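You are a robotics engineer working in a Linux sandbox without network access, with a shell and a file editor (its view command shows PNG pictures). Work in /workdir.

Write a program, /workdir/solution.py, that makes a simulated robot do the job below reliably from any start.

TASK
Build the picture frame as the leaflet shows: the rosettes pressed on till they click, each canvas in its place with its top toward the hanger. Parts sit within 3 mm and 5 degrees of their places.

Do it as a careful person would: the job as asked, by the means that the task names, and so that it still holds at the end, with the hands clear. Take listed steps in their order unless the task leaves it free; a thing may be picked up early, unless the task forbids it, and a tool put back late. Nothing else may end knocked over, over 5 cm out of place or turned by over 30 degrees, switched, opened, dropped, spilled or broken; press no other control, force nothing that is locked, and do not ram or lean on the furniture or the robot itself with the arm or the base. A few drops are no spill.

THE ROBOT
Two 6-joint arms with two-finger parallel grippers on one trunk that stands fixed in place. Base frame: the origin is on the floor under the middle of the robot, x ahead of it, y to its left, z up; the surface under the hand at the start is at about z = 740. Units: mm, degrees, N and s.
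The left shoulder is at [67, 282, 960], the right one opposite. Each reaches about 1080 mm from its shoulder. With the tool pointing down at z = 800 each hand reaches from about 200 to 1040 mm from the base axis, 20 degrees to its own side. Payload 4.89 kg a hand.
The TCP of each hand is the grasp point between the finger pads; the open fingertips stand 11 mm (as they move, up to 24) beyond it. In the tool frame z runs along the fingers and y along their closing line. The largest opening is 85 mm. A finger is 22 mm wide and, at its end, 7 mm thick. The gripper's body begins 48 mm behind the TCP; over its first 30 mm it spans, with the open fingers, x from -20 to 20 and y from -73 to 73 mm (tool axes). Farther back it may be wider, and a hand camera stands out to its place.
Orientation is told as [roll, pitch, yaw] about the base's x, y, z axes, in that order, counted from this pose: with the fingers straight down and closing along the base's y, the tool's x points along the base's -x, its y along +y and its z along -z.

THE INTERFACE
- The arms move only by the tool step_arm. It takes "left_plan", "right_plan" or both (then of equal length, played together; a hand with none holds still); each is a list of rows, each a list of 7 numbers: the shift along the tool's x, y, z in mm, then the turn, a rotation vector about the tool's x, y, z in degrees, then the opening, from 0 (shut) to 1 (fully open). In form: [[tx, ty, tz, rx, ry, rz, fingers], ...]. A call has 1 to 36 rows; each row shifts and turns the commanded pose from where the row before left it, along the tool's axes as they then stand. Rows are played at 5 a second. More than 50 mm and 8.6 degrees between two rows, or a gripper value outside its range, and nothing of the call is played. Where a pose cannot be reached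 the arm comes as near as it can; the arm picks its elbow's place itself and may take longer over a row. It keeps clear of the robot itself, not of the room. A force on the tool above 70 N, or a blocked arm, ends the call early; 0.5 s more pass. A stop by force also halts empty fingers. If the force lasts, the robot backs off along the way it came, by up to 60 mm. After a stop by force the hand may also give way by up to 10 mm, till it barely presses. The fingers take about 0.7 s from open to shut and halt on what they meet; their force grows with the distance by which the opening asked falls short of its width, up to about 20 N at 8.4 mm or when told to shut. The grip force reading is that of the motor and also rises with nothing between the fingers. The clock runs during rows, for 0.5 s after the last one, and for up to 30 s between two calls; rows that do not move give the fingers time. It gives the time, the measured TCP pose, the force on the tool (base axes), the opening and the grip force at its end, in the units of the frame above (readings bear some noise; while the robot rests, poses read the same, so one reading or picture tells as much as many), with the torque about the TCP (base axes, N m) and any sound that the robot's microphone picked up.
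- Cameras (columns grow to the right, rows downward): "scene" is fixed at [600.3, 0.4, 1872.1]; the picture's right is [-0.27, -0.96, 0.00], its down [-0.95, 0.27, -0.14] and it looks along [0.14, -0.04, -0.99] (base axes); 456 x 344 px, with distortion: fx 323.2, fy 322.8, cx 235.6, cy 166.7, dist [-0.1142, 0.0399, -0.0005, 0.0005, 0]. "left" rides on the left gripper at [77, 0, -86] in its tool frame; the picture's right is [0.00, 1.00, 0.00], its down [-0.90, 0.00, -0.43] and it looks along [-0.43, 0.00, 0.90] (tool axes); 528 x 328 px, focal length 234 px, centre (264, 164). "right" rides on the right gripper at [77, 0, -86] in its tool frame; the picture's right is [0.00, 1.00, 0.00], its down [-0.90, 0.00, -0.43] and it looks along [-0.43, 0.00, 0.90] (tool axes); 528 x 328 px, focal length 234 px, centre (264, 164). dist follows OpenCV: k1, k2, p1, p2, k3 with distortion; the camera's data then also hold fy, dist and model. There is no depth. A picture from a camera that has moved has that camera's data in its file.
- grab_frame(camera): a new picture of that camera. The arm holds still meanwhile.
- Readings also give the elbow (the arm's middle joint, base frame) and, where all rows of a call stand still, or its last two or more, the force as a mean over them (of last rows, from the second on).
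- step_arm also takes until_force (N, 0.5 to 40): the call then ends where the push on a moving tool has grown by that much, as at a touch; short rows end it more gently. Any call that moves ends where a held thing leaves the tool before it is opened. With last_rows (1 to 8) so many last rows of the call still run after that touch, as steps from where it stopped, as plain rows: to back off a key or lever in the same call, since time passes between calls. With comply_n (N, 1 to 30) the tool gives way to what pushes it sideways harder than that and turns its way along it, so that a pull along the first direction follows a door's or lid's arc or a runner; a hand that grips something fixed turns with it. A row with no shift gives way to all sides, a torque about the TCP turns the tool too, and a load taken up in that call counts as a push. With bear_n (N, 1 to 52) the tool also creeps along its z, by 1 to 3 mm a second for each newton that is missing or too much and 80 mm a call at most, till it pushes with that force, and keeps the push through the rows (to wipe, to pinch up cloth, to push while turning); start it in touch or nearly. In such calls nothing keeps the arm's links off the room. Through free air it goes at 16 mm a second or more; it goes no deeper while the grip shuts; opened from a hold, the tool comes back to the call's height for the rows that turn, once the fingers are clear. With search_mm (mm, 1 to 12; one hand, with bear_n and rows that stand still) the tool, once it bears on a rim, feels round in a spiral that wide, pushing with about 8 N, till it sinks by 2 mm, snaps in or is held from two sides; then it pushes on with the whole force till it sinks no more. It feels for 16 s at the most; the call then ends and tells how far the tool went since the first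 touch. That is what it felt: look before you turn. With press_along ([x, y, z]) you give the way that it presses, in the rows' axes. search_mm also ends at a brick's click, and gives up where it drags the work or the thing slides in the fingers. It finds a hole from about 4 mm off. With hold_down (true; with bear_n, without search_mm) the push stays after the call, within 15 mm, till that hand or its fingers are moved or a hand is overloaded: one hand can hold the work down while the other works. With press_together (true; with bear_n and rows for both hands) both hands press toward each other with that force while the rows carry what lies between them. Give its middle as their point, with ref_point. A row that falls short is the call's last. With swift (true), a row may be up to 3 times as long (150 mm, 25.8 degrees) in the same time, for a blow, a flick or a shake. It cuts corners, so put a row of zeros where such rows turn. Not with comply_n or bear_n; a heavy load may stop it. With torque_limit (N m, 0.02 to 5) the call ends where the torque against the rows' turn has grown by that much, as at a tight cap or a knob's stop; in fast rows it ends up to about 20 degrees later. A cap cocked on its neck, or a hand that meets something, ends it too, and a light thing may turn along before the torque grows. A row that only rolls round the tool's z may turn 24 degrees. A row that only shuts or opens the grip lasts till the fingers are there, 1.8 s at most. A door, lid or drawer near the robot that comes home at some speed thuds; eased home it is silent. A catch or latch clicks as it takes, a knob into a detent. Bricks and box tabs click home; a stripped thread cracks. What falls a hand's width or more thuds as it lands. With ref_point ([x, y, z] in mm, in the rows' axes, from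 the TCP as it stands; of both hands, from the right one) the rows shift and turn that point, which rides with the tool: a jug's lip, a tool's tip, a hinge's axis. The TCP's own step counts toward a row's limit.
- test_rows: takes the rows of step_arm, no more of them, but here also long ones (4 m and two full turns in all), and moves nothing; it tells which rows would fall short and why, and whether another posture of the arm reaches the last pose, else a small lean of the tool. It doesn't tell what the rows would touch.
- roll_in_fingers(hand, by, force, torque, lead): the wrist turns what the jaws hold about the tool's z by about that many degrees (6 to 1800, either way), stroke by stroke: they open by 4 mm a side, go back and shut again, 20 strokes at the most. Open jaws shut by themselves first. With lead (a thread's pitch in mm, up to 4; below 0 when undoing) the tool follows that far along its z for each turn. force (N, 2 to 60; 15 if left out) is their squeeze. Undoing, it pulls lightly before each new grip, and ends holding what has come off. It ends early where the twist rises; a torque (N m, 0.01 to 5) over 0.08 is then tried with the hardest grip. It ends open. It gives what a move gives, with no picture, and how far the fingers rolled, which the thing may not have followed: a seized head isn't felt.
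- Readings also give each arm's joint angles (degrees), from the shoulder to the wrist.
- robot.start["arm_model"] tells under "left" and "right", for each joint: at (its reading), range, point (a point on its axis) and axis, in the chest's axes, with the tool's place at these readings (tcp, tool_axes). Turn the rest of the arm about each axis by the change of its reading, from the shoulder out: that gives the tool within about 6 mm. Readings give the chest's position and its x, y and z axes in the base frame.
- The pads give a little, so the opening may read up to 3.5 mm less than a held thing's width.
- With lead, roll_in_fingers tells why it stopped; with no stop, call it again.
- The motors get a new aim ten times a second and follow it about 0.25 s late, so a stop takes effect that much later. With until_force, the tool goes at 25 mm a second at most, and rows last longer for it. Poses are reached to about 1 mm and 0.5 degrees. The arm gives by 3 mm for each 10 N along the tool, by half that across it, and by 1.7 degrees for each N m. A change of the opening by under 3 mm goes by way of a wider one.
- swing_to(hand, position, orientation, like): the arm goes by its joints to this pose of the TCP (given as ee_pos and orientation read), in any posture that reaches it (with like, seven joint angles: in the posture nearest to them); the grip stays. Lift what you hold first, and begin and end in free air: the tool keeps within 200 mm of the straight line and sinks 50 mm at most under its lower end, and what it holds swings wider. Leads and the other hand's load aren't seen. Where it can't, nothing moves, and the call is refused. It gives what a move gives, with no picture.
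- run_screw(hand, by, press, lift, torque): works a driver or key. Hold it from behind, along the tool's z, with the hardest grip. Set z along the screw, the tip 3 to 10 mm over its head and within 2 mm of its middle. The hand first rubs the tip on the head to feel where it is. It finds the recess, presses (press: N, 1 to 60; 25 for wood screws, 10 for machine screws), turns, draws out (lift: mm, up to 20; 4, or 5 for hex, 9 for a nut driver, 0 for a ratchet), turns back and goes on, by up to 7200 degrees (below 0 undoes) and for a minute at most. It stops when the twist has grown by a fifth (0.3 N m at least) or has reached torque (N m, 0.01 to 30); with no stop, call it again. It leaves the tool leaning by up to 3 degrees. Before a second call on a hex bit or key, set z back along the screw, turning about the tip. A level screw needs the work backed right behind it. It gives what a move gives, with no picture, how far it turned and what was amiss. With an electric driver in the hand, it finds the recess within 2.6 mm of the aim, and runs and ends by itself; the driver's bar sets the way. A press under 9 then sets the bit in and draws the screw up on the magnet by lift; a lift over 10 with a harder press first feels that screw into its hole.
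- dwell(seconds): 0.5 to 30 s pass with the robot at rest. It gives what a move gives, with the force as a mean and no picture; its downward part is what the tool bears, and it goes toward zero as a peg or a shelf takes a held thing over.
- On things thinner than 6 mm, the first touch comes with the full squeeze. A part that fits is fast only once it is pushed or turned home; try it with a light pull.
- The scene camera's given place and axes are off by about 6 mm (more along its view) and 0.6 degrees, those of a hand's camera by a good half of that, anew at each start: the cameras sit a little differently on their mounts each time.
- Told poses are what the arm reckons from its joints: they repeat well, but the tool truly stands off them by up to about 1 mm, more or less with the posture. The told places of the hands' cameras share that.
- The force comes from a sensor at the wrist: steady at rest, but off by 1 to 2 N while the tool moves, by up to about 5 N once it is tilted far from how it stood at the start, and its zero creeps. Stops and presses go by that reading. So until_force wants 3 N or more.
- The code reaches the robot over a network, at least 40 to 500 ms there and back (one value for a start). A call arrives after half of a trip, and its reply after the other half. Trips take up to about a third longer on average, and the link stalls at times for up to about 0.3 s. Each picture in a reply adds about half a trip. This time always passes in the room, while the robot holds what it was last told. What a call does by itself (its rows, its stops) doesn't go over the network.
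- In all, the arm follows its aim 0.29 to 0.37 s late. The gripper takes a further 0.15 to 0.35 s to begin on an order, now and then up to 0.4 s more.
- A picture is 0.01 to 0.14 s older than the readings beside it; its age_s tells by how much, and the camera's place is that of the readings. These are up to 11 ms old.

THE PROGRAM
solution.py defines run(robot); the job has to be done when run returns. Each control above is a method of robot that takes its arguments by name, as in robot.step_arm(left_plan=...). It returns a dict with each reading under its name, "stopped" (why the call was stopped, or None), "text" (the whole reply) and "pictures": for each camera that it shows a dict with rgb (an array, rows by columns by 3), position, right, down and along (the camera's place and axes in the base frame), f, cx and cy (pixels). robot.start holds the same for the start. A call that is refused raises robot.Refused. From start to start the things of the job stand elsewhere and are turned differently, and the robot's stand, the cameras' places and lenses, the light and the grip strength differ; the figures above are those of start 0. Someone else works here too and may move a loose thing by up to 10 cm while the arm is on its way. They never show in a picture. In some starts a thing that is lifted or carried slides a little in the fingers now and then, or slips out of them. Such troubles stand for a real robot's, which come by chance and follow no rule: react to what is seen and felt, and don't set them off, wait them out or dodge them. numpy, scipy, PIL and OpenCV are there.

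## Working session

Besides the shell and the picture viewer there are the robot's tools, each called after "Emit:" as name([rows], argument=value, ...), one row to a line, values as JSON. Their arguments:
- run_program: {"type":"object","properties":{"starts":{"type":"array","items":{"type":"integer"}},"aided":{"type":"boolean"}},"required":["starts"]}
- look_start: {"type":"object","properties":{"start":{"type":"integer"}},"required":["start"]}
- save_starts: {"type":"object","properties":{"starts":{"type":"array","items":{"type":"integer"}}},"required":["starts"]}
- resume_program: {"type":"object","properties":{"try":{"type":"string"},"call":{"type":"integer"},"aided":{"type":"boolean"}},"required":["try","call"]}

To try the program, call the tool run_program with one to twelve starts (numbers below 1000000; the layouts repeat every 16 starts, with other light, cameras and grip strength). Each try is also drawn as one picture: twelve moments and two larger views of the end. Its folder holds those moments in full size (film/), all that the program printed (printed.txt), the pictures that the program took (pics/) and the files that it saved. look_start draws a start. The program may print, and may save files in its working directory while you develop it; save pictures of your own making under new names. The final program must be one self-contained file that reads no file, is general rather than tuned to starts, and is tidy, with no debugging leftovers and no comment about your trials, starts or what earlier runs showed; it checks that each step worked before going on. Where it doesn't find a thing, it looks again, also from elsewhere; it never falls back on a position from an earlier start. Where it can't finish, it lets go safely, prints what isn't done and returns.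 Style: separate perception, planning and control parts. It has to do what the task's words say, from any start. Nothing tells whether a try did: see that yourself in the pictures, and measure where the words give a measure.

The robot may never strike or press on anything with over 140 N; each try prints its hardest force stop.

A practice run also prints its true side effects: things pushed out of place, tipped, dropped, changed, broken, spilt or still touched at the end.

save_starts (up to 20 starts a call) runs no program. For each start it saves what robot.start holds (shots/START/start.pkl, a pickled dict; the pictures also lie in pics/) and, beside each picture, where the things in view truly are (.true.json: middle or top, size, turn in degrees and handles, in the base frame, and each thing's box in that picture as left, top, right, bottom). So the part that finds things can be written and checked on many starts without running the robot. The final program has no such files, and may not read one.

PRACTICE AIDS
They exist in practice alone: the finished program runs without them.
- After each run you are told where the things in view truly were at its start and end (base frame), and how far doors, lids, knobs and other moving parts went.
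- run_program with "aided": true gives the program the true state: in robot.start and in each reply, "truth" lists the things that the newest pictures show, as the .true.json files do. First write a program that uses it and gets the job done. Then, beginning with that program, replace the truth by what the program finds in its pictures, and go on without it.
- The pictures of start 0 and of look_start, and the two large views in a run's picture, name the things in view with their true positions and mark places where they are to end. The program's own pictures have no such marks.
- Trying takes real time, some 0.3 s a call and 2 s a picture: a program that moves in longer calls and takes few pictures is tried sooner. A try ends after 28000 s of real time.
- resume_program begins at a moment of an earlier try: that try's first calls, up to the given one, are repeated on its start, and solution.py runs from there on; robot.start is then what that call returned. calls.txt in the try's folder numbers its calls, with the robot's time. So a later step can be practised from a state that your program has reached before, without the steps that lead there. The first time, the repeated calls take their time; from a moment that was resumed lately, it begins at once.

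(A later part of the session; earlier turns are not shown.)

Emit:
run_program(starts=[1,5,15], aided=true)

```text
start 1: the program ran to its end; ended at 100 s after 73 calls; force stops 0; side effects: none; picture: runs/005_start1/film.png
truly, at the start (base frame, mm): backing board middle [856.0, 8.0, 754.0], turned -90.0 degrees; long frame rail middle [669.0, -48.0, 747.0], turned 85.0 degrees; short frame rail middle [862.0, -206.0, 747.0], turned 4.0 degrees; long frame rail middle [731.0, 2.0, 747.0], turned -90.0 degrees; short frame rail middle [879.0, -260.0, 747.0], turned 0.0 degrees; long divider middle [994.0, -16.0, 746.0], turned -97.0 degrees; short divider middle [840.0, -318.0, 746.0], turned 8.0 degrees; short divider middle [756.0, -431.0, 746.0], turned -149.0 degrees; small hill canvas middle [785.0, 301.0, 749.0], turned -58.0 degrees; small palm canvas middle [942.0, 194.0, 749.0], turned -1.0 degrees; small sunflower canvas middle [890.0, 307.0, 749.0], turned -156.0 degrees; small harbour canvas middle [863.0, 406.0, 749.0], turned -60.0 degrees; small cat canvas middle [675.0, 379.0, 749.0], turned 8.0 degrees; small poppy canvas middle [685.0, 215.0, 749.0], turned -70.0 degrees; corner rosette middle [1105.0, -207.0, 747.0], turned 145.0 degrees; corner rosette middle [726.0, -190.0, 747.0], turned 39.0 degrees
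truly, at the end (base frame, mm): backing board middle [856.0, 8.0, 754.0], turned -90.0 degrees; long frame rail middle [669.0, -48.0, 747.0], turned 85.0 degrees; short frame rail middle [862.0, -206.0, 747.0], turned 4.0 degrees; long frame rail middle [731.0, 2.0, 747.0], turned -90.0 degrees; short frame rail middle [879.0, -260.0, 747.0], turned 0.0 degrees; long divider middle [994.0, -16.0, 746.0], turned -97.0 degrees; short divider middle [840.0, -318.0, 746.0], turned 8.0 degrees; short divider middle [756.0, -431.0, 746.0], turned -149.0 degrees; small hill canvas middle [785.0, 301.0, 749.0], turned -58.0 degrees; small palm canvas middle [942.0, 194.0, 749.0], turned -1.0 degrees; small sunflower canvas middle [890.0, 307.0, 749.0], turned -156.0 degrees; small harbour canvas middle [863.0, 406.0, 749.0], turned -60.0 degrees; small cat canvas middle [675.0, 379.0, 749.0], turned 8.0 degrees; small poppy canvas middle [685.0, 215.0, 749.0], turned -70.0 degrees; corner rosette middle [1105.0, -207.0, 747.0], turned 145.0 degrees; corner rosette middle [726.0, -190.0, 747.0], turned 39.0 degrees
t 46.1 []
right -> [ 780. -420.  980.] err [ 0.8 -0.9  0. ] rot [0.  0.  0.1] stop None F [-0.2, 0.1, -0.9] gap 85.0 t 48.8 []
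right -> [ 900. -300.  980.] err [-0.4  1.2  0. ] rot [0. 0. 0.] stop None F [0.2, 0.2, -1.2] gap 85.0 t 51.0 []
right -> [ 800. -100.  900.] err [-0.4 -0.7  0.5] rot [ 0.1 -0.1  0.1] stop None F [-0.2, -0.3, -1.0] gap 85.0 t 53.3 []
right -> [826.4   8.  859.7] err [-1.3  0.4 -0.1] rot [-0.1  0.  -0.4] stop None F [-0.5, 0.2, -0.7] gap 85.0 t 55.1 []
right -> [826.5 -52.  796.4] err [ 0.3 -0.4 -0.1] rot [-0.1 -0.   0.1] stop None F [-0.4, 0.7, -0.6] gap 85.0 t 56.9 []
right -> [819.3 -45.7 805.5] err [-0.2  0.1 -0.3] rot [-0.1 -0.1 -0.2] stop None F [0.2, 0.1, -1.1] gap 85.0 t 59.6 []
right -> [814.  -43.8 805.5] err [0.1 0.2 0.9] rot [-0.2  0.1  0.2] stop None F [-0.4, 0.1, -0.2] gap 85.0 t 61.9 []
right -> [807.7 -56.7 805.5] err [ 0.6  0.  -0.1] rot [-0.2  0.1 -0.1] stop None F [-0.2, 0.4, -0.2] gap 85.0 t 64.6 []
right -> [814.  -79.3 803.5] err [-0.9 -0.1  0.4] rot [ 0.2 -0.1  0. ] stop None F [-0.4, 1.4, 0.7] gap 85.0 t 67.3 []
right -> [793.2 -59.6 801.7] err [ 0.1 -0.2 -0.1] rot [0.05 0.2  0.26] stop None F [-0.5, 1.4, -0.3] gap 85.0 t 70.4 []
right -> [793.3 -59.8 831.6] err [0.7 0.3 0.5] rot [ 0.2 -0.2  0. ] stop None F [0.1, 0.9, -1.1] gap 85.0 t 72.4 []
right -> [819.8 -57.8 805.5] err [-0.3  0.1 -0.5] rot [-0.1  0.  -0.3] stop None F [0.2, 0.1, 0.4] gap 85.0 t 74.6 []
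right -> [814.  -70.2 805.5] err [-0.1  0.3  0.2] rot [-0.1 -0.   0.1] stop None F [0.8, 0.6, -0.4] gap 85.0 t 77.1 []
right -> [808.7 -68.3 805.5] err [-0.4 -0.6  0.2] rot [ 0.3 -0.3  0.2] stop None F [-0.2, 0.4, -0.4] gap 85.0 t 79.4 []
right -> [ 700. -300.  950.] err [ 0.1 -0.2 -1. ] rot [-0.3  0.1  0. ] stop None F [0.3, -0.5, -1.2] gap 85.0 t 83.2 []
right -> [ 720. -650.  830.] err [ 0.8 -0.4  1.5] rot [ 0.3 -0.3 -0.1] stop None F [0.1, 0.6, -0.7] gap 85.0 t 87.3 []
right -> [ 720. -650.  830.] err [ 0.8 -0.4  0.4] rot [ 0.   0.1 -0.1] stop None F [0.4, 0.5, -0.1] gap 59.1 t 89.7 []
right -> [ 720. -650.  830.] err [0.2 0.5 0.3] rot [ 0.   0.1 -0.1] stop None F [-0.4, 0.3, -0.7] gap 38.5 t 92.2 []
right -> [ 720. -650.  830.] err [-0.4 -0.3 -0.9] rot [ 0.   0.1 -0.1] stop None F [-0.7, 0.6, 0.2] gap 25.2 t 94.7 []
right -> [ 720. -650.  830.] err [-0.1  0.3  0.2] rot [ 0.   0.1 -0.1] stop None F [-0.5, -0.1, 0.4] gap 8.4 t 97.2 []
right -> [ 720. -650.  830.] err [-0.1  0.3  0.2] rot [-0.   0.1  0.4] stop None F [-0.1, 0.2, 0.0] gap 0.0 t 99.6 []

start 5: the program ran to its end; ended at 98 s after 73 calls; force stops 0; side effects: none; picture: runs/005_start5/film.png
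truly, at the start (base frame, mm): backing board middle [844.0, -28.0, 754.0], turned -88.0 degrees; long frame rail middle [651.0, -118.0, 747.0], turned -89.0 degrees; short frame rail middle [699.0, -363.0, 747.0], turned 71.0 degrees; long frame rail middle [707.0, -58.0, 747.0], turned -89.0 degrees; short frame rail middle [885.0, -279.0, 747.0], turned -12.0 degrees; long divider middle [990.0, -104.0, 746.0], turned 81.0 degrees; short divider middle [1019.0, -302.0, 746.0], turned 108.0 degrees; short divider middle [1006.0, -440.0, 746.0], turned 80.0 degrees; small hill canvas middle [925.0, 383.0, 749.0], turned 161.0 degrees; small palm canvas middle [663.0, 145.0, 749.0], turned 11.0 degrees; small sunflower canvas middle [990.0, 135.0, 749.0], turned -94.0 degrees; small harbour canvas middle [961.0, 280.0, 749.0], turned -91.0 degrees; small cat canvas middle [876.0, 201.0, 749.0], turned 110.0 degrees; small poppy canvas middle [693.0, 259.0, 749.0], turned 151.0 degrees; corner rosette middle [773.0, -401.0, 747.0], turned 89.0 degrees; corner rosette middle [768.0, -543.0, 747.0], turned -170.0 degrees
truly, at the end (base frame, mm): backing board middle [844.0, -28.0, 754.0], turned -88.0 degrees; long frame rail middle [651.0, -118.0, 747.0], turned -89.0 degrees; short frame rail middle [699.0, -363.0, 747.0], turned 71.0 degrees; long frame rail middle [707.0, -58.0, 747.0], turned -89.0 degrees; short frame rail middle [885.0, -279.0, 747.0], turned -12.0 degrees; long divider middle [990.0, -104.0, 746.0], turned 81.0 degrees; short divider middle [1019.0, -302.0, 746.0], turned 108.0 degrees; short divider middle [1006.0, -440.0, 746.0], turned 80.0 degrees; small hill canvas middle [925.0, 383.0, 749.0], turned 161.0 degrees; small palm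 canvas middle [663.0, 145.0, 749.0], turned 11.0 degrees; small sunflower canvas middle [990.0, 135.0, 749.0], turned -94.0 degrees; small harbour canvas middle [961.0, 280.0, 749.0], turned -91.0 degrees; small cat canvas middle [876.0, 201.0, 749.0], turned 110.0 degrees; small poppy canvas middle [693.0, 259.0, 749.0], turned 151.0 degrees; corner rosette middle [773.0, -401.0, 747.0], turned 89.0 degrees; corner rosette middle [768.0, -543.0, 747.0], turned -170.0 degrees
0.3, -0.2] gap 85.2 t 44.9 []
right -> [ 780. -420.  980.] err [ 0.7 -0.5  0.1] rot [0.  0.  0.1] stop None F [0.1, 0.5, -0.4] gap 85.2 t 47.5 []
right -> [ 900. -300.  980.] err [-0.7  0.6  0.4] rot [ 0.   0.  -0.4] stop None F [0.0, -0.5, -0.3] gap 85.2 t 49.7 []
right -> [ 800. -100.  900.] err [0.5 0.6 0.4] rot [0.1 0.  0.1] stop None F [0.7, -0.1, 0.0] gap 85.2 t 51.8 []
right -> [814.4 -28.4 859.7] err [ 0.1  0.6 -0.1] rot [0. 0. 0.] stop None F [0.6, 0.2, 0.1] gap 85.2 t 53.4 []
right -> [814.5 -88.4 796.4] err [-0.3 -0.5  0.3] rot [0. 0. 0.] stop None F [0.1, 0.4, 0.4] gap 85.2 t 55.2 []
right -> [807.3 -82.1 805.5] err [ 0.9  0.  -0.4] rot [ 0.  -0.1 -0. ] stop None F [0.3, 0.9, 0.1] gap 85.2 t 57.8 []
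right -> [802.  -80.2 805.5] err [-1.   0.3  0.3] rot [-0.  -0.1 -0.1] stop None F [0.5, 0.3, 0.1] gap 85.2 t 60.2 []
right -> [795.7 -93.1 805.5] err [-0.  -0.4  0.1] rot [-0.1 -0.2  0.3] stop None F [0.3, 1.4, 0.2] gap 85.2 t 62.8 []
right -> [ 802.  -115.7  803.5] err [0.8 0.2 0.3] rot [ 0.12 -0.   -0.18] stop None F [1.3, 0.9, 1.0] gap 85.2 t 65.4 []
right -> [781.2 -96.  801.7] err [-0.6 -0.   0.4] rot [ 0.1  -0.1  -0.17] stop None F [1.3, 0.6, -0.1] gap 85.2 t 68.4 []
right -> [780.6 -96.  832.1] err [ 0.5  0.7 -0.7] rot [-0.2  0.2  0.2] stop None F [-0.1, -0.3, -0.1] gap 85.2 t 70.4 []
right -> [807.8 -94.2 805.5] err [-0.3 -0.5  0. ] rot [ 0.1 -0.4 -0.1] stop None F [0.4, 0.4, -0.1] gap 85.2 t 72.6 []
right -> [ 802.  -106.6  805.5] err [-0.2 -0.1  0.4] rot [ 0.1  0.3 -0.2] stop None F [0.2, 0.6, -0.2] gap 85.2 t 75.0 []
right -> [ 796.7 -104.7  805.5] err [0.9 0.4 0.2] rot [ 0.2 -0.1  0.2] stop None F [0.3, -0.2, -0.2] gap 85.2 t 77.4 []
right -> [ 700. -300.  950.] err [-0.4  0.   0.3] rot [-0.1 -0.   0.1] stop None F [0.3, 0.8, -0.5] gap 85.2 t 81.2 []
right -> [ 720. -650.  830.] err [ 0.5 -0.7  1.5] rot [ 0.1 -0.1 -0.1] stop None F [0.0, 0.3, 0.1] gap 85.2 t 85.2 []
right -> [ 720. -650.  830.] err [0.1 0.1 0.4] rot [ 0.1 -0.1 -0.1] stop None F [0.1, -0.1, 0.4] gap 59.2 t 87.5 []
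right -> [ 720. -650.  830.] err [ 0.1  0.2 -0.7] rot [ 0.1 -0.1 -0.1] stop None F [0.4, 0.1, 0.1] gap 38.0 t 89.9 []
right -> [ 720. -650.  830.] err [0.1 0.2 0.3] rot [ 0.1 -0.1 -0.1] stop None F [0.2, 0.1, -0.3] gap 25.2 t 92.3 []
right -> [ 720. -650.  830.] err [0.1 0.1 0.3] rot [-0.3  0.2  0.4] stop None F [0.2, 0.3, 0.1] gap 8.4 t 94.7 []
right -> [ 720. -650.  830.] err [-0.1 -1.1 -0.3] rot [ 0.1 -0.1 -0.1] stop None F [0.3, 0.5, 0.1] gap 0.0 t 97.1 []

start 15: the program ran to its end; ended at 91 s after 73 calls; force stops 0; side effects: none; picture: runs/005_start15/film.png
truly, at the start (base frame, mm): backing board middle [850.0, -48.0, 754.0], turned 87.0 degrees; long frame rail middle [667.0, -120.0, 747.0], turned -85.0 degrees; short frame rail middle [806.0, -243.0, 747.0], turned 4.0 degrees; long frame rail middle [721.0, -50.0, 747.0], turned -90.0 degrees; short frame rail middle [823.0, -302.0, 747.0], turned 169.0 degrees; long divider middle [1008.0, -27.0, 746.0], turned -108.0 degrees; short divider middle [886.0, -369.0, 746.0], turned -17.0 degrees; short divider middle [976.0, -278.0, 746.0], turned -51.0 degrees; small hill canvas middle [1047.0, 282.0, 749.0], turned -100.0 degrees; small palm canvas middle [821.0, 176.0, 749.0], turned 176.0 degrees; small sunflower canvas middle [864.0, 382.0, 749.0], turned -44.0 degrees; small harbour canvas middle [708.0, 353.0, 749.0], turned -110.0 degrees; small cat canvas middle [725.0, 182.0, 749.0], turned -155.0 degrees; small poppy canvas middle [925.0, 240.0, 749.0], turned 133.0 degrees; corner rosette middle [702.0, -299.0, 747.0], turned -136.0 degrees; corner rosette middle [764.0, -374.0, 747.0], turned 25.0 degrees
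truly, at the end (base frame, mm): backing board middle [850.0, -48.0, 754.0], turned 87.0 degrees; long frame rail middle [667.0, -120.0, 747.0], turned -85.0 degrees; short frame rail middle [806.0, -243.0, 747.0], turned 4.0 degrees; long frame rail middle [721.0, -50.0, 747.0], turned -90.0 degrees; short frame rail middle [823.0, -302.0, 747.0], turned 169.0 degrees; long divider middle [1008.0, -27.0, 746.0], turned -108.0 degrees; short divider middle [886.0, -369.0, 746.0], turned -17.0 degrees; short divider middle [976.0, -278.0, 746.0], turned -51.0 degrees; small hill canvas middle [1047.0, 282.0, 749.0], turned -100.0 degrees; small palm canvas middle [821.0, 176.0, 749.0], turned 176.0 degrees; small sunflower canvas middle [864.0, 382.0, 749.0], turned -44.0 degrees; small harbour canvas middle [708.0, 353.0, 749.0], turned -110.0 degrees; small cat canvas middle [725.0, 182.0, 749.0], turned -155.0 degrees; small poppy canvas middle [925.0, 240.0, 749.0], turned 133.0 degrees; corner rosette middle [702.0, -299.0, 747.0], turned -136.0 degrees; corner rosette middle [764.0, -374.0, 747.0], turned 25.0 degrees
780. -420.  980.] err [-0.2 -0.1  0.4] rot [0. 0. 0.] stop None F [-0.5, 0.5, 0.1] gap 85.2 t 44.5 []
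right -> [ 900. -300.  980.] err [ 0.5 -0.2 -0.5] rot [0.  0.1 0. ] stop None F [0.0, -0.5, 0.1] gap 85.2 t 46.5 []
right -> [ 800. -100.  900.] err [ 0.5  0.6 -0.3] rot [0.1 0.  0. ] stop None F [0.2, 0.1, 0.2] gap 85.2 t 48.5 []
right -> [844.4 -48.6 859.7] err [-0.8 -0.3  0.7] rot [-0.1 -0.2 -0. ] stop None F [-0.2, 0.0, 0.5] gap 85.2 t 49.8 []
right -> [ 844.5 -108.6  796.4] err [ 0.2  0.  -0.1] rot [-0.2 -0.3  0.1] stop None F [0.2, 0.3, -0.1] gap 85.2 t 51.4 []
right -> [ 837.3 -102.3  805.5] err [ 0.2  0.2 -0.4] rot [ 0.   0.2 -0.2] stop None F [-0.3, -0.1, 0.3] gap 85.2 t 53.8 []
right -> [ 832.  -100.4  805.5] err [-0.5 -0.4  0.2] rot [-0.   0.2  0.2] stop None F [0.0, 0.0, 0.3] gap 85.2 t 55.9 []
right -> [ 825.7 -113.4  805.5] err [0.8 0.1 0.4] rot [ 0.1 -0.2  0. ] stop None F [0.1, 0.3, 0.1] gap 85.2 t 58.3 []
right -> [ 832.  -135.9  803.5] err [-0.6  0.   0.4] rot [-0.06 -0.    0.09] stop None F [-2.3, 0.6, 1.0] gap 85.2 t 60.7 []
right -> [ 811.2 -116.2  801.7] err [-0.1  0.3 -0.1] rot [-0.15  0.   -0.09] stop None F [-0.7, 0.1, -0.3] gap 85.2 t 63.5 []
right -> [ 811.1 -115.9  831.6] err [ 0.4 -0.5 -0.1] rot [-0.  -0.1 -0.2] stop None F [0.0, 0.1, -0.3] gap 85.2 t 65.3 []
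right -> [ 837.8 -114.4  805.5] err [-0.1  0.   0.2] rot [ 0.2  0.1 -0. ] stop None F [-0.4, -0.1, 0.4] gap 85.2 t 67.4 []
right -> [ 832.  -126.8  805.5] err [-0.7  0.1  0.3] rot [-0.2 -0.1  0.2] stop None F [-0.3, 0.0, 0.3] gap 85.2 t 69.6 []
right -> [ 826.7 -124.9  805.5] err [0.5 0.3 0.4] rot [ 0.   0.1 -0.1] stop None F [-0.1, 0.2, -0.1] gap 85.2 t 71.6 []
right -> [ 700. -300.  950.] err [ 0.5 -0.4 -0.7] rot [-0.   0.4  0.2] stop None F [0.3, 0.3, 0.2] gap 85.2 t 75.3 []
right -> [ 720. -650.  830.] err [0.5 0.2 0.4] rot [ 0.1 -0.2  0.1] stop None F [0.0, 0.1, 0.2] gap 85.2 t 79.2 []
right -> [ 720. -650.  830.] err [0.5 0.2 0.4] rot [ 0.1 -0.2  0.1] stop None F [-0.1, 0.0, 0.1] gap 59.2 t 81.4 []
right -> [ 720. -650.  830.] err [-0.2  0.7 -0.5] rot [-0.1  0.3 -0.4] stop None F [-0.2, 0.1, 0.3] gap 38.4 t 83.6 []
right -> [ 720. -650.  830.] err [ 0.3 -0.7 -0.6] rot [ 0.1 -0.2  0.1] stop None F [-0.3, -0.2, 0.1] gap 25.2 t 85.8 []
right -> [ 720. -650.  830.] err [-0.3  0.3  0.5] rot [-0.1  0.3  0.1] stop None F [-0.1, -0.1, 0.0] gap 8.3 t 88.0 []
right -> [ 720. -650.  830.] err [ 0.4 -0.6  0. ] rot [ 0.1 -0.2  0.1] stop None F [-0.1, -0.1, 0.1] gap 0.0 t 90.2 []
```

```bash
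cd /workdir; ls runs
```

```text
002_start1
003_start0
004_start0
005_start1
005_start15
005_start5
```

```bash
mkdir -p /workdir/src; cd /workdir; cat > tmp/core.py <<'E'
import numpy as np, cv2, pickle, itertools
from scipy.spatial.transform import Rotation
def rz(d):
    c,s=np.cos(np.radians(d)),np.sin(np.radians(d)); return np.array([[c,-s,0],[s,c,0],[0,0,1.]])
def pose(p=(0,0,0),R=None):
    T=np.eye(4); T[:3,3]=p
    if R is not None: T[:3,:3]=R
    return T
def flat(x,y,z,yaw): return pose((x,y,z),rz(yaw))
def inv(T): return pose(-T[:3,:3].T@T[:3,3],T[:3,:3].T)
def app(T,P): return np.asarray(P)@T[:3,:3].T+T[:3,3]
def twist(d): return pose(d[:3],Rotation.from_rotvec(np.radians(d[3:6])).as_matrix())
def untwist(T): return np.r_[T[:3,3],np.degrees(Rotation.from_matrix(T[:3,:3]).as_rotvec())]
R0=np.diag([-1.,1,-1])
class Shape:
    def __init__(s): s.edges=[]; s.boxes=[]
    def edge(s,a,b,n1,n2,crease=True): s.edges.append((np.array(a,float),np.array(b,float),np.array(n1,float),np.array(n2,float),crease))
    def mark(s,pts,n):
        for a,b in zip(pts[:-1],pts[1:]): s.edge(a,b,n,n)
    def prism(s,prof,y0,y1,crease=True):
        prof=np.array(prof,float); d=np.roll(prof,-1,0)-prof
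        nr=np.c_[d[:,1],0*d[:,0],-d[:,0]]/np.hypot(*d.T)[:,None]
        for i,(x,z) in enumerate(prof):
            x2,z2=prof[(i+1)%len(prof)]
            s.edge((x,y0,z),(x,y1,z),nr[i-1],nr[i],crease)
            s.edge((x,y0,z),(x2,y0,z2),nr[i],(0,-1,0),crease); s.edge((x,y1,z),(x2,y1,z2),nr[i],(0,1,0),crease)
    def box(s,lo,hi,crease=True):
        s.prism([(lo[0],lo[2]),(hi[0],lo[2]),(hi[0],hi[2]),(lo[0],hi[2])],lo[1],hi[1],crease); s.boxes.append((lo,hi))
    def lathe(s,c,prof,n=16,lobe=0):
        a=np.arange(n)*2*np.pi/n; k=1-lobe*(1-np.cos(8*a))/2
        V=np.array([np.c_[c[0]+r*k*np.cos(a),c[1]+r*k*np.sin(a),0*a+z] for r,z in prof])
        N=np.cross(np.roll(V,-1,1)[:-1]-V[:-1],V[1:]-V[:-1]); N/=np.linalg.norm(N,axis=2,keepdims=True)
        N=np.concatenate([np.tile([0,0,-1.],(1,n,1)),N,np.tile([0,0,1.],(1,n,1))])
        for j in range(len(prof)):
            for i in range(n):
                s.edge(V[j,i],V[j,(i+1)%n],N[j,i],N[j+1,i],False)
                if j<len(prof)-1: s.edge(V[j,i],V[j+1,i],N[j+1,i-1],N[j+1,i],False)
    def done(s,step=2.5,counts=None):
        a,b,n1,n2,cr=(np.array(x) for x in zip(*s.edges)); L=np.linalg.norm(b-a,axis=1)
        s.counts=np.maximum(1,np.round(L/step)).astype(int) if counts is None else counts
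        i=np.repeat(np.arange(len(a)),s.counts); t=np.concatenate([(np.arange(k)+.5)/k for k in s.counts])
        s.P=a[i]+(b-a)[i]*t[:,None]; s.T=((b-a)/L[:,None])[i]; s.n1=n1[i]; s.n2=n2[i]; s.cr=cr[i]; s.idx=i
        s.boxes=np.array(s.boxes,float).reshape(-1,2,3); return s
def hits(C,P,boxes,m):
    if not len(boxes) or not len(P): return np.zeros(len(P),bool)
    d=C-P; d=np.where(abs(d)<1e-9,1e-9,d)[:,None]
    t0=(boxes[None,:,0]-m-P[:,None])/d; t1=(boxes[None,:,1]+m-P[:,None])/d
    lo=np.minimum(t0,t1).max(2); hi=np.maximum(t0,t1).min(2)
    return ((hi>np.maximum(lo,0))&(lo<1)).any(1)
def tipz(gap): return np.interp(gap,[0,25,38,59,85],[24,23.5,22,18.5,11])
def fingers(gap):
    t=tipz(gap); g=gap/2; B=[((-20,-45,-130),(22,45,-46))]
    for lo,hi in [((-11,g,t-38),(11,g+8,t)),((-8,g,t-38),(8,g+14,t-12)),((-14,g,t-56),(14,g+28,t-36)),((-20,min(g,12),-90),(20,g+38,t-50))]:
        B+=[(lo,hi),((lo[0],-hi[1],lo[2]),(hi[0],-lo[1],hi[2]))]
    return np.array(B,float)
class View:
    def __init__(s,fn):
        d=pickle.load(open(fn,'rb')); p=d['pic']; r=d['read']; h='left' if np.linalg.norm(p['position']-r['left_ee_pos'])<130 else 'right'
        s.h=h; s.rgb=p['rgb']; s.f=p['f']; s.c=np.array([p['cx']-.5,p['cy']-.5])
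        R=np.c_[p['right'],p['down'],p['along']]; u,_,v=np.linalg.svd(R); s.told=pose(p['position'],u@v)
        s.tool=pose(r[h+'_ee_pos'],Rotation.from_euler('xyz',r[h+'_orientation'],degrees=True).as_matrix()@R0); s.gap=r[h+'_finger_gap']
        s.cam=s.told.copy(); im=cv2.GaussianBlur(s.rgb.astype('f4'),(0,0),.6); s.im=im
        s.gx=cv2.Scharr(im,-1,1,0)/32; s.gy=cv2.Scharr(im,-1,0,1)/32
    def proj(s,P,cam=None,f=None):
        q=app(inv(s.cam if cam is None else cam),P); return q[...,:2]/np.maximum(q[...,2:],1)*(f or s.f)+s.c
    def visible(s,sh,T,occ=(),grip=True):
        C=app(inv(T),s.cam[:3,3]); d=C-sh.P; d/=np.linalg.norm(d,axis=1)[:,None]
        f1=(sh.n1*d).sum(1)>0; f2=(sh.n2*d).sum(1)>0
        ok=(f1!=f2)|(f1&f2&sh.cr); W=app(T,sh.P); uv=s.proj(W)
        ok&=(uv>5).all(1)&(uv<[522,322]).all(1)
        i=np.flatnonzero(ok); i=i[~hits(C,sh.P[i],sh.boxes,-.15)]
        for B,To,m in list(occ)+([(fingers(s.gap),s.tool,3)] if grip else []):
            i=i[~hits(app(inv(To),s.cam[:3,3]),app(inv(To),W[i]),B,m)]
        return i
    def measure(s,W,Tw,reach):
        uv=s.proj(W); t=s.proj(W+.3*Tw)-uv; t/=np.linalg.norm(t,axis=1)[:,None]+1e-9; n=np.c_[-t[:,1],t[:,0]]
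        o=np.arange(-reach-1,reach+1.01,.25); g=0
        for k in (-1,0,1):
            q=(uv[:,None]+o[None,:,None]*n[:,None]+k*t[:,None]).astype('f4')
            g=g+cv2.remap(s.gx,q,None,cv2.INTER_CUBIC)*n[:,0,None,None]+cv2.remap(s.gy,q,None,cv2.INTER_CUBIC)*n[:,1,None,None]
        m=np.linalg.norm(g,axis=2)/3
        pk=np.zeros_like(m); pk[:,2:-2]=m[:,2:-2]*((m[:,2:-2]>=m[:,1:-3])&(m[:,2:-2]>m[:,3:-1]))
        j=(pk*np.exp(-.5*(o/reach)**2)).argmax(1); r=np.arange(len(j)); st=pk[r,j]; j=np.clip(j,2,len(o)-3)
        a,b,c=m[r,j-2],m[r,j],m[r,j+2]; off=o[j]+.5*np.clip((a-c)/(2*(a-2*b+c)-1e-9),-.5,.5)
        return uv+off[:,None]*n,n,st
    def draw(s,pts,k=3,col=(255,0,255),im=None):
        if im is None: im=cv2.resize(s.rgb[:,:,::-1],None,fx=k,fy=k,interpolation=cv2.INTER_CUBIC)
        for u,v in pts: cv2.circle(im,(int((u+.5)*k*4-2),int((v+.5)*k*4-2)),4,col,-1,cv2.LINE_AA,2)
        return im
def gn(fun,x,prior,sig=.35,it=3):
    x=np.array(x,float)
    for _ in range(it):
        r,w=fun(x); J=np.array([(fun(x+1e-3*e)[0]-r)/1e-3 for e in np.eye(len(x))]).T
        w=w/(1+(r/sig/2)**2)/sig**2; m,sd=prior
        H=J.T@(J*w[:,None])+np.diag(1/sd**2); x=x-np.linalg.solve(H,J.T@(w*r)+(x-m)/sd**2)
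    return x,np.sqrt(np.diag(np.linalg.inv(H))),r
E
cat > tmp/fitb.py <<'E'
import sys,glob,json; sys.path.insert(0,'tmp')
from core import *
names='L W th padh px py pw ph gx gy pr top'.split()
g0=np.array([139.5,79.5,7,1.2,81,30.25,35,25,128,68,2.7,29])
def board(g,counts=None):
    L,W,th,padh,px,py,pw,ph,gx,gy,pr,top=g; s=Shape(); s.box((-L,-W,0),(L,W,th))
    for x in (-px,0,px):
        for y in (-py,py): s.box((x-pw,y-ph,th),(x+pw,y+ph,th+padh),False)
    for x in (-gx,gx):
        for y in (-gy,gy): s.lathe((x,y),[(pr,th),(pr,top-2),(pr-1.2,top)],24)
    return s.done(3,counts)
def run(d,h,b0,free=True):
    V=[View(f) for f in sorted(glob.glob(f'{d}/{h}_c*.pkl'))]; sh=board(g0); cn=sh.counts
    nv=len(V); x=np.r_[np.zeros(6),0,0,0,0,g0,0,0,np.zeros(6*nv)]
    sd=np.r_[[4]*3,[.5]*3,20,20,2,5,np.ones(12)*(2 if free else 1e-3),1e-3,1,np.tile([.15,.15,.15,.03,.03,.03],nv)]; m=x.copy()
    def un(x): return twist(x[:6]),flat(b0[0]+x[6],b0[1]+x[7],740+x[8],b0[2]+x[9]),x[10:22],234+x[22],x[23],x[24:].reshape(-1,6)
    cache={}
    for reach in (14,10,6,3,2,1.5,1.5):
        M,B,g,f,bias,dv=un(x); sh=board(g,cn); obs=[]
        for v,e in zip(V,dv):
            v.cam=v.told@twist(e)@M; v.f=f; i=v.visible(sh,B)
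            if reach>3: i=i[(abs(sh.P[i,0])<120)&(abs(sh.P[i,1])<60)]
            uv,n,st=v.measure(app(B,sh.P[i]),sh.T[i]@B[:3,:3].T,reach); k=st>4
            lum=lambda q:cv2.remap(v.im,q[None].astype('f4'),None,1)[0].sum(1)
            obs.append((i[k],uv[k],n[k],np.minimum(st[k]/20,1),np.sign(lum(uv[k]+n[k])-lum(uv[k]-n[k]))))
        def fun(x):
            M,B,g,f,bias,dv=un(x); key=tuple(g)
            if key not in cache: cache[key]=board(g,cn).P
            P=app(B,cache[key])
            return np.concatenate([((v.proj(P[o[0]],v.told@twist(e)@M,f)-o[1])*o[2]).sum(1)-bias*o[4] for v,o,e in zip(V,obs,dv)]),np.concatenate([o[3] for o in obs])*.3
        s2=sd.copy()
        if reach>3: s2[10:22]=1e-3
        x,e,r=gn(fun,x,(m,s2),sig=max(.25,reach/8),it=2)
    np.set_printoptions(precision=2,suppress=True,linewidth=200)
    print(d,h,'mount',x[:6],'B',x[6:10],'f,bias',x[22:24],'mad',np.median(abs(r)).round(3),'pose dev',x[24:].reshape(-1,6).std(0))
    print('   ',dict(zip(names,x[10:22].round(2).tolist())))
    return V,un(x),sh
if __name__=='__main__':
  for s,b in [(1,(844.5,8,-90)),(5,(832.5,-28.4,-88)),(15,(861.5,-48.6,87))]:
    for h in ('left','right'):
        V,(M,B,g,f,_,_),sh=run(f'runs/005_start{s}',h,b)
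        pickle.dump((M,B),open(f'tmp/cal_{s}_{h}.pkl','wb'))
  ims=[v.draw(v.proj(app(B,sh.P[v.visible(sh,B)])),k=2) for v in (V[0],V[5])]
  cv2.imwrite('tmp/a.png',np.vstack(ims))
  print([untwist(inv(v.tool)@v.told).round(2) for v in V[:4]])
E
time python3 tmp/fitb.py
```

```text
runs/005_start1 left mount [-1.04 -2.93 -1.85 -0.21 -0.34  0.4 ] B [-0.5   0.24  3.65 -0.58] f,bias [-0.    0.31] mad 0.132 pose dev [0.09 0.08 0.15 0.02 0.04 0.03]
    {'L': 138.91, 'W': 79.13, 'th': 3.53, 'padh': 3.04, 'px': 79.59, 'py': 29.77, 'pw': 34.95, 'ph': 24.95, 'gx': 127.33, 'gy': 67.55, 'pr': 3.01, 'top': 24.88}
runs/005_start1 right mount [-2.01  2.07 -2.52 -0.1   0.1  -0.47] B [ 1.11  0.41  7.13 -0.43] f,bias [-0.    0.21] mad 0.125 pose dev [0.08 0.08 0.15 0.02 0.02 0.02]
    {'L': 139.27, 'W': 79.4, 'th': 0.42, 'padh': 3.03, 'px': 79.76, 'py': 29.85, 'pw': 34.99, 'ph': 24.99, 'gx': 127.62, 'gy': 67.71, 'pr': 3.0, 'top': 21.82}
runs/005_start5 left mount [1.1  2.12 2.33 0.35 0.2  0.26] B [0.77 0.69 6.79 0.08] f,bias [-0.    0.12] mad 0.117 pose dev [0.07 0.08 0.17 0.02 0.02 0.01]
    {'L': 138.81, 'W': 79.16, 'th': 0.49, 'padh': 2.98, 'px': 79.5, 'py': 29.76, 'pw': 34.86, 'ph': 24.9, 'gx': 127.18, 'gy': 67.51, 'pr': 2.98, 'top': 21.8}
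runs/005_start5 right mount [-0.02 -3.01  0.14  0.05  0.09  0.05] B [ 0.72 -0.82  6.82  0.03] f,bias [-0.    0.47] mad 0.137 pose dev [0.09 0.07 0.16 0.01 0.03 0.02]
    {'L': 138.65, 'W': 79.03, 'th': 0.44, 'padh': 3.08, 'px': 79.44, 'py': 29.74, 'pw': 34.88, 'ph': 24.91, 'gx': 127.13, 'gy': 67.49, 'pr': 3.03, 'top': 21.72}
runs/005_start15 left mount [-0.82 -2.46  0.48  0.02 -0.11 -0.16] B [-0.07 -0.11  7.46 -0.42] f,bias [-0.    0.38] mad 0.133 pose dev [0.08 0.1  0.16 0.01 0.02 0.01]
    {'L': 138.69, 'W': 79.09, 'th': 0.44, 'padh': 3.1, 'px': 79.47, 'py': 29.75, 'pw': 34.89, 'ph': 24.92, 'gx': 127.14, 'gy': 67.5, 'pr': 3.04, 'top': 21.75}
runs/005_start15 right mount [ 1.25  0.52 -6.11  0.12  0.1  -0.04] B [-0.16  0.51  6.16 -0.4 ] f,bias [-0.    0.25] mad 0.128 pose dev [0.09 0.07 0.11 0.01 0.02 0.01]
    {'L': 138.9, 'W': 79.19, 'th': 0.47, 'padh': 3.04, 'px': 79.55, 'py': 29.77, 'pw': 34.89, 'ph': 24.93, 'gx': 127.31, 'gy': 67.55, 'pr': 3.0, 'top': 21.78}
[array([ 77.1 ,   0.65, -85.27, -20.09, -20.  ,  88.43]), array([ 76.96,   0.96, -85.2 , -19.97, -19.96,  88.35]), array([ 76.4 ,   0.89, -85.33, -19.96, -19.98,  88.42]), array([ 76.3 ,  -0.07, -85.33, -20.01, -19.99,  88.35])]
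real	0m17.241s
user	0m25.075s
sys	0m0.430s
```

```bash
cd /workdir; cat > tmp/t.py <<'E'
import sys,glob,json; sys.path.insert(0,'tmp')
from core import *
np.set_printoptions(precision=2,suppress=True,linewidth=200)
for s in (1,5,15):
  for h in ('left','right'):
    A=np.array([untwist(inv(v.tool)@v.told) for v in map(View,sorted(glob.glob(f'runs/005_start{s}/{h}_*.pkl')))])
    print(s,h,A.mean(0),A.std(0))
A=[]
for s in range(16):
  d=pickle.load(open(f'shots/{s}/start.pkl','rb'))
  for h in ('left','right'):
    p=d['pictures'][h];R=np.c_[p['right'],p['down'],p['along']]
    A.append(untwist(inv(pose(d[h+'_ee_pos'],Rotation.from_euler('xyz',d[h+'_orientation'],degrees=True).as_matrix()@R0))@pose(p['position'],R)))
print(np.mean(A,0),np.std(A,0)); print(twist(np.mean(A,0)).round(4).tolist())
ims=[]
for g in (100,45,10):
    v=View(f'runs/005_start1/right_g{g}.pkl'); M,B=pickle.load(open('tmp/cal_1_right.pkl','rb')); v.cam=v.told@M
    im=v.draw([],k=2)
    for lo,hi in fingers(v.gap):
        P=app(v.tool,np.array(list(itertools.product(*zip(lo,hi))))); P=P[app(inv(v.cam),P)[:,2]>3]
        cv2.polylines(im,[cv2.convexHull(((v.proj(P)+.5)*2).astype('i4'))],True,(255,0,255))
    ims.append(im[330:])
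cv2.imwrite('tmp/a.png',np.vstack(ims))
E
python3 tmp/t.py
```

```text
1 left [ 76.75   0.06 -86.16 -19.97 -19.99  88.45] [0.15 0.16 0.17 0.06 0.03 0.04]
1 right [ 76.39   0.02 -85.31 -19.98 -20.    88.45] [0.5  0.45 0.17 0.03 0.03 0.05]
5 left [ 76.88   0.03 -86.16 -19.97 -20.01  88.31] [0.19 0.15 0.13 0.04 0.06 0.04]
5 right [ 76.77  -0.32 -85.59 -19.96 -19.99  88.33] [0.34 0.35 0.13 0.05 0.04 0.03]
15 left [ 76.76  -0.03 -86.13 -20.01 -19.99  88.36] [0.13 0.09 0.21 0.03 0.03 0.03]
15 right [ 76.93   0.48 -85.37 -20.   -19.98  88.37] [0.32 0.42 0.14 0.05 0.04 0.03]
[ 76.79   0.03 -85.75 -19.98 -19.99  88.39] [0.4  0.35 0.44 0.05 0.06 0.05]
[[-0.0002, -0.9027, -0.4303, 76.7874], [1.0, -0.0001, -0.0001, 0.0281], [0.0001, -0.4303, 0.9027, -85.7501], [0.0, 0.0, 0.0, 1.0]]
```

View /workdir/tmp/a.png

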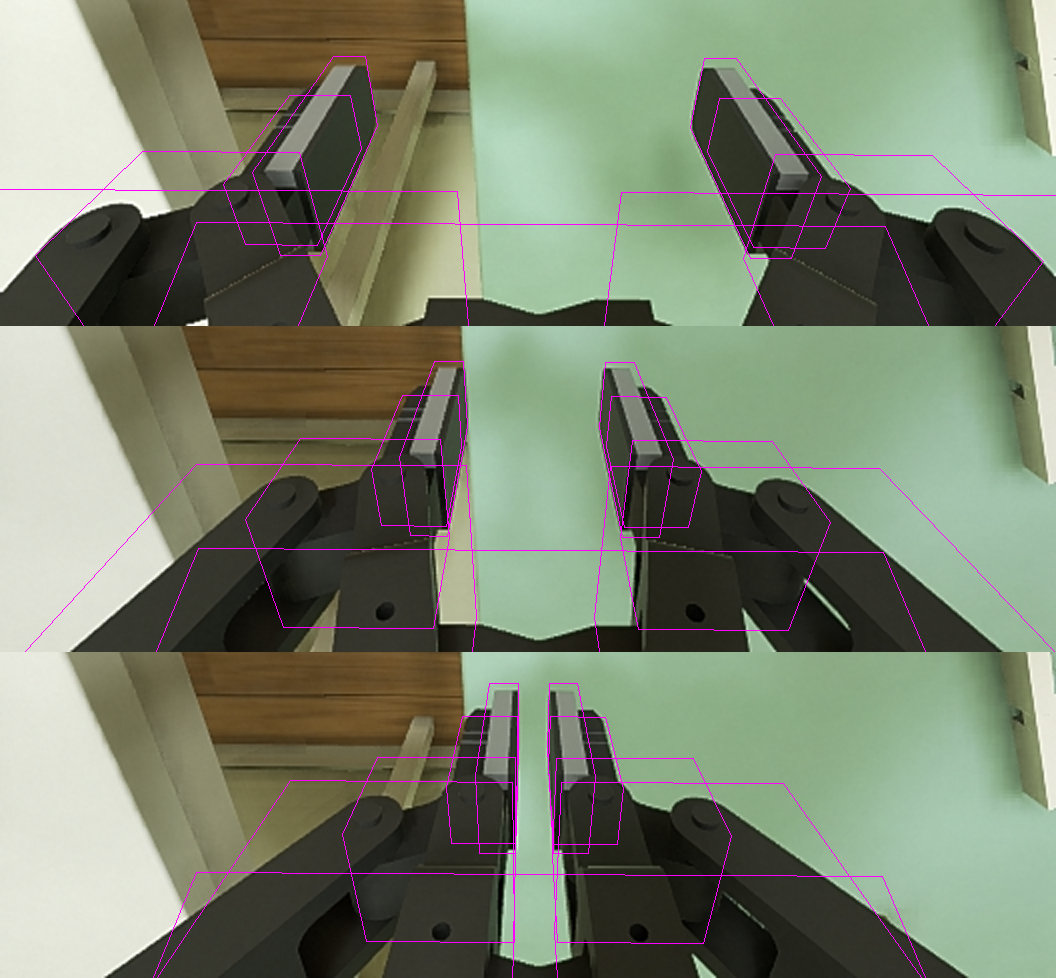

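```bash
cd /workdir; cat > tmp/fitb2.py <<'E'
import sys,glob,json; sys.path.insert(0,'tmp')
from core import *
from fitb import board
np.set_printoptions(precision=2,suppress=True,linewidth=200)
G=np.array([139.25,79.4,6,3,79.7,29.85,35,25,127.55,67.7,3,28])
NOM=pose((76.8,0,-85.75),np.array([[0,-.9027,-.4303],[1,0,0],[0,-.4303,.9027]]))
def pnp(v,sh,B):
    x=np.zeros(7); c0=v.told
    for reach in (14,10,6,3,2,1.5,1.5):
        v.cam=c0@twist(x); i=v.visible(sh,B); i=i[(abs(sh.P[i,0])<120)&(abs(sh.P[i,1])<60)]
        W=app(B,sh.P[i]); uv,n,st=v.measure(W,sh.T[i]@B[:3,:3].T,reach)
        lum=lambda q:cv2.remap(v.im,q[None].astype('f4'),None,1)[0].sum(1); sg=np.sign(lum(uv+n)-lum(uv-n))
        x,e,r=gn(lambda x:(((v.proj(W,c0@twist(x))-uv)*n).sum(1)-x[6]*sg,np.minimum(st/20,1)*.3),x,(np.zeros(7),np.r_[10,10,10,1,1,1,1]),max(.25,reach/8))
    return c0@twist(x),x[6],np.median(abs(r))
if __name__=='__main__':
 from scipy.optimize import least_squares
 sh=board(G)
 for s,b in [(1,(844.5,8,-90.5)),(5,(833,-28.4,-88)),(15,(861.5,-48.6,86.6))]:
  for h in ('left','right'):
    V=[View(f) for f in sorted(glob.glob(f'runs/005_start{s}/{h}_c*.pkl'))]; B=flat(b[0],b[1],741,b[2])
    C=[inv(B)@pnp(v,sh,B)[0] for v in V]
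    for nm,S in (('told',[v.told for v in V]),('tool',[v.tool@NOM for v in V])):
        def f(x):
            out=[]
            for c,t in zip(C,S):
                D=inv(t@twist(x[:6]))@B@twist(x[6:12])@c
                D=pose((0,0,-150))@D@pose((0,0,150)); d=untwist(D); out.append(np.r_[t[:3,:3]@d[:3],t[:3,:3]@d[3:]*3])
            return np.concatenate(out)
        r=least_squares(f,np.zeros(12)); print(s,h,nm,'M',r.x[:6],'B',r.x[6:],'res',r.fun.reshape(-1,6).std(0)/[1,1,1,3,3,3])
E
python3 tmp/fitb2.py
```

```text
1 left told M [-1.19 -2.65 -2.59 -0.2  -0.29  0.33] B [-0.24 -0.46  0.73 -0.14  0.02  0.  ] res [0.11 0.09 0.22 0.05 0.08 0.02]
1 left tool M [-1.25 -2.29 -3.02 -0.18 -0.29  0.31] B [-0.19 -0.33  0.94 -0.14 -0.01  0.09] res [0.08 0.09 0.22 0.05 0.08 0.06]
1 right told M [-1.98  2.25 -2.91 -0.12  0.09 -0.42] B [-0.38  1.1   1.22 -0.01  0.08  0.03] res [0.1  0.13 0.24 0.06 0.08 0.02]
1 right tool M [-1.95  2.13 -2.84 -0.11  0.07 -0.38] B [-0.36  0.3   1.53 -0.    0.07  0.05] res [0.13 0.17 0.2  0.08 0.09 0.06]
5 left told M [1.17 2.24 1.47 0.32 0.17 0.29] B [-0.49  0.32  0.85  0.03 -0.03  0.04] res [0.15 0.13 0.28 0.03 0.08 0.02]
5 left tool M [1.35 2.42 0.96 0.31 0.14 0.3 ] B [-0.62  0.29  0.92  0.03  0.02 -0.04] res [0.14 0.1  0.27 0.04 0.07 0.04]
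5 right told M [ 0.04 -2.82 -0.66  0.07  0.07  0.06] B [ 0.72  0.25  0.62 -0.05 -0.03  0.03] res [0.11 0.1  0.23 0.04 0.09 0.03]
5 right tool M [ 0.04 -2.86 -0.67  0.07  0.09  0.03] B [ 0.06  0.06  0.87 -0.05  0.02  0.03] res [0.1  0.1  0.19 0.05 0.08 0.03]
15 left told M [-0.81 -2.31 -0.39  0.01 -0.11 -0.16] B [-0.25 -0.01  1.45 -0.    0.02 -0.03] res [0.1  0.12 0.27 0.03 0.07 0.03]
15 left tool M [-0.8  -2.16 -0.65 -0.01 -0.13 -0.14] B [-0.34  0.14  1.43  0.01  0.03 -0.08] res [0.11 0.1  0.18 0.05 0.08 0.04]
15 right told M [ 1.39  0.69 -6.83  0.11  0.06  0.01] B [ 0.58  0.11  0.18  0.02 -0.04 -0.05] res [0.16 0.14 0.23 0.07 0.08 0.02]
15 right tool M [ 1.51  0.82 -7.13  0.11  0.06  0.02] B [-0.02 -0.07  0.86  0.04 -0.04 -0.05] res [0.13 0.14 0.26 0.08 0.07 0.04]
```

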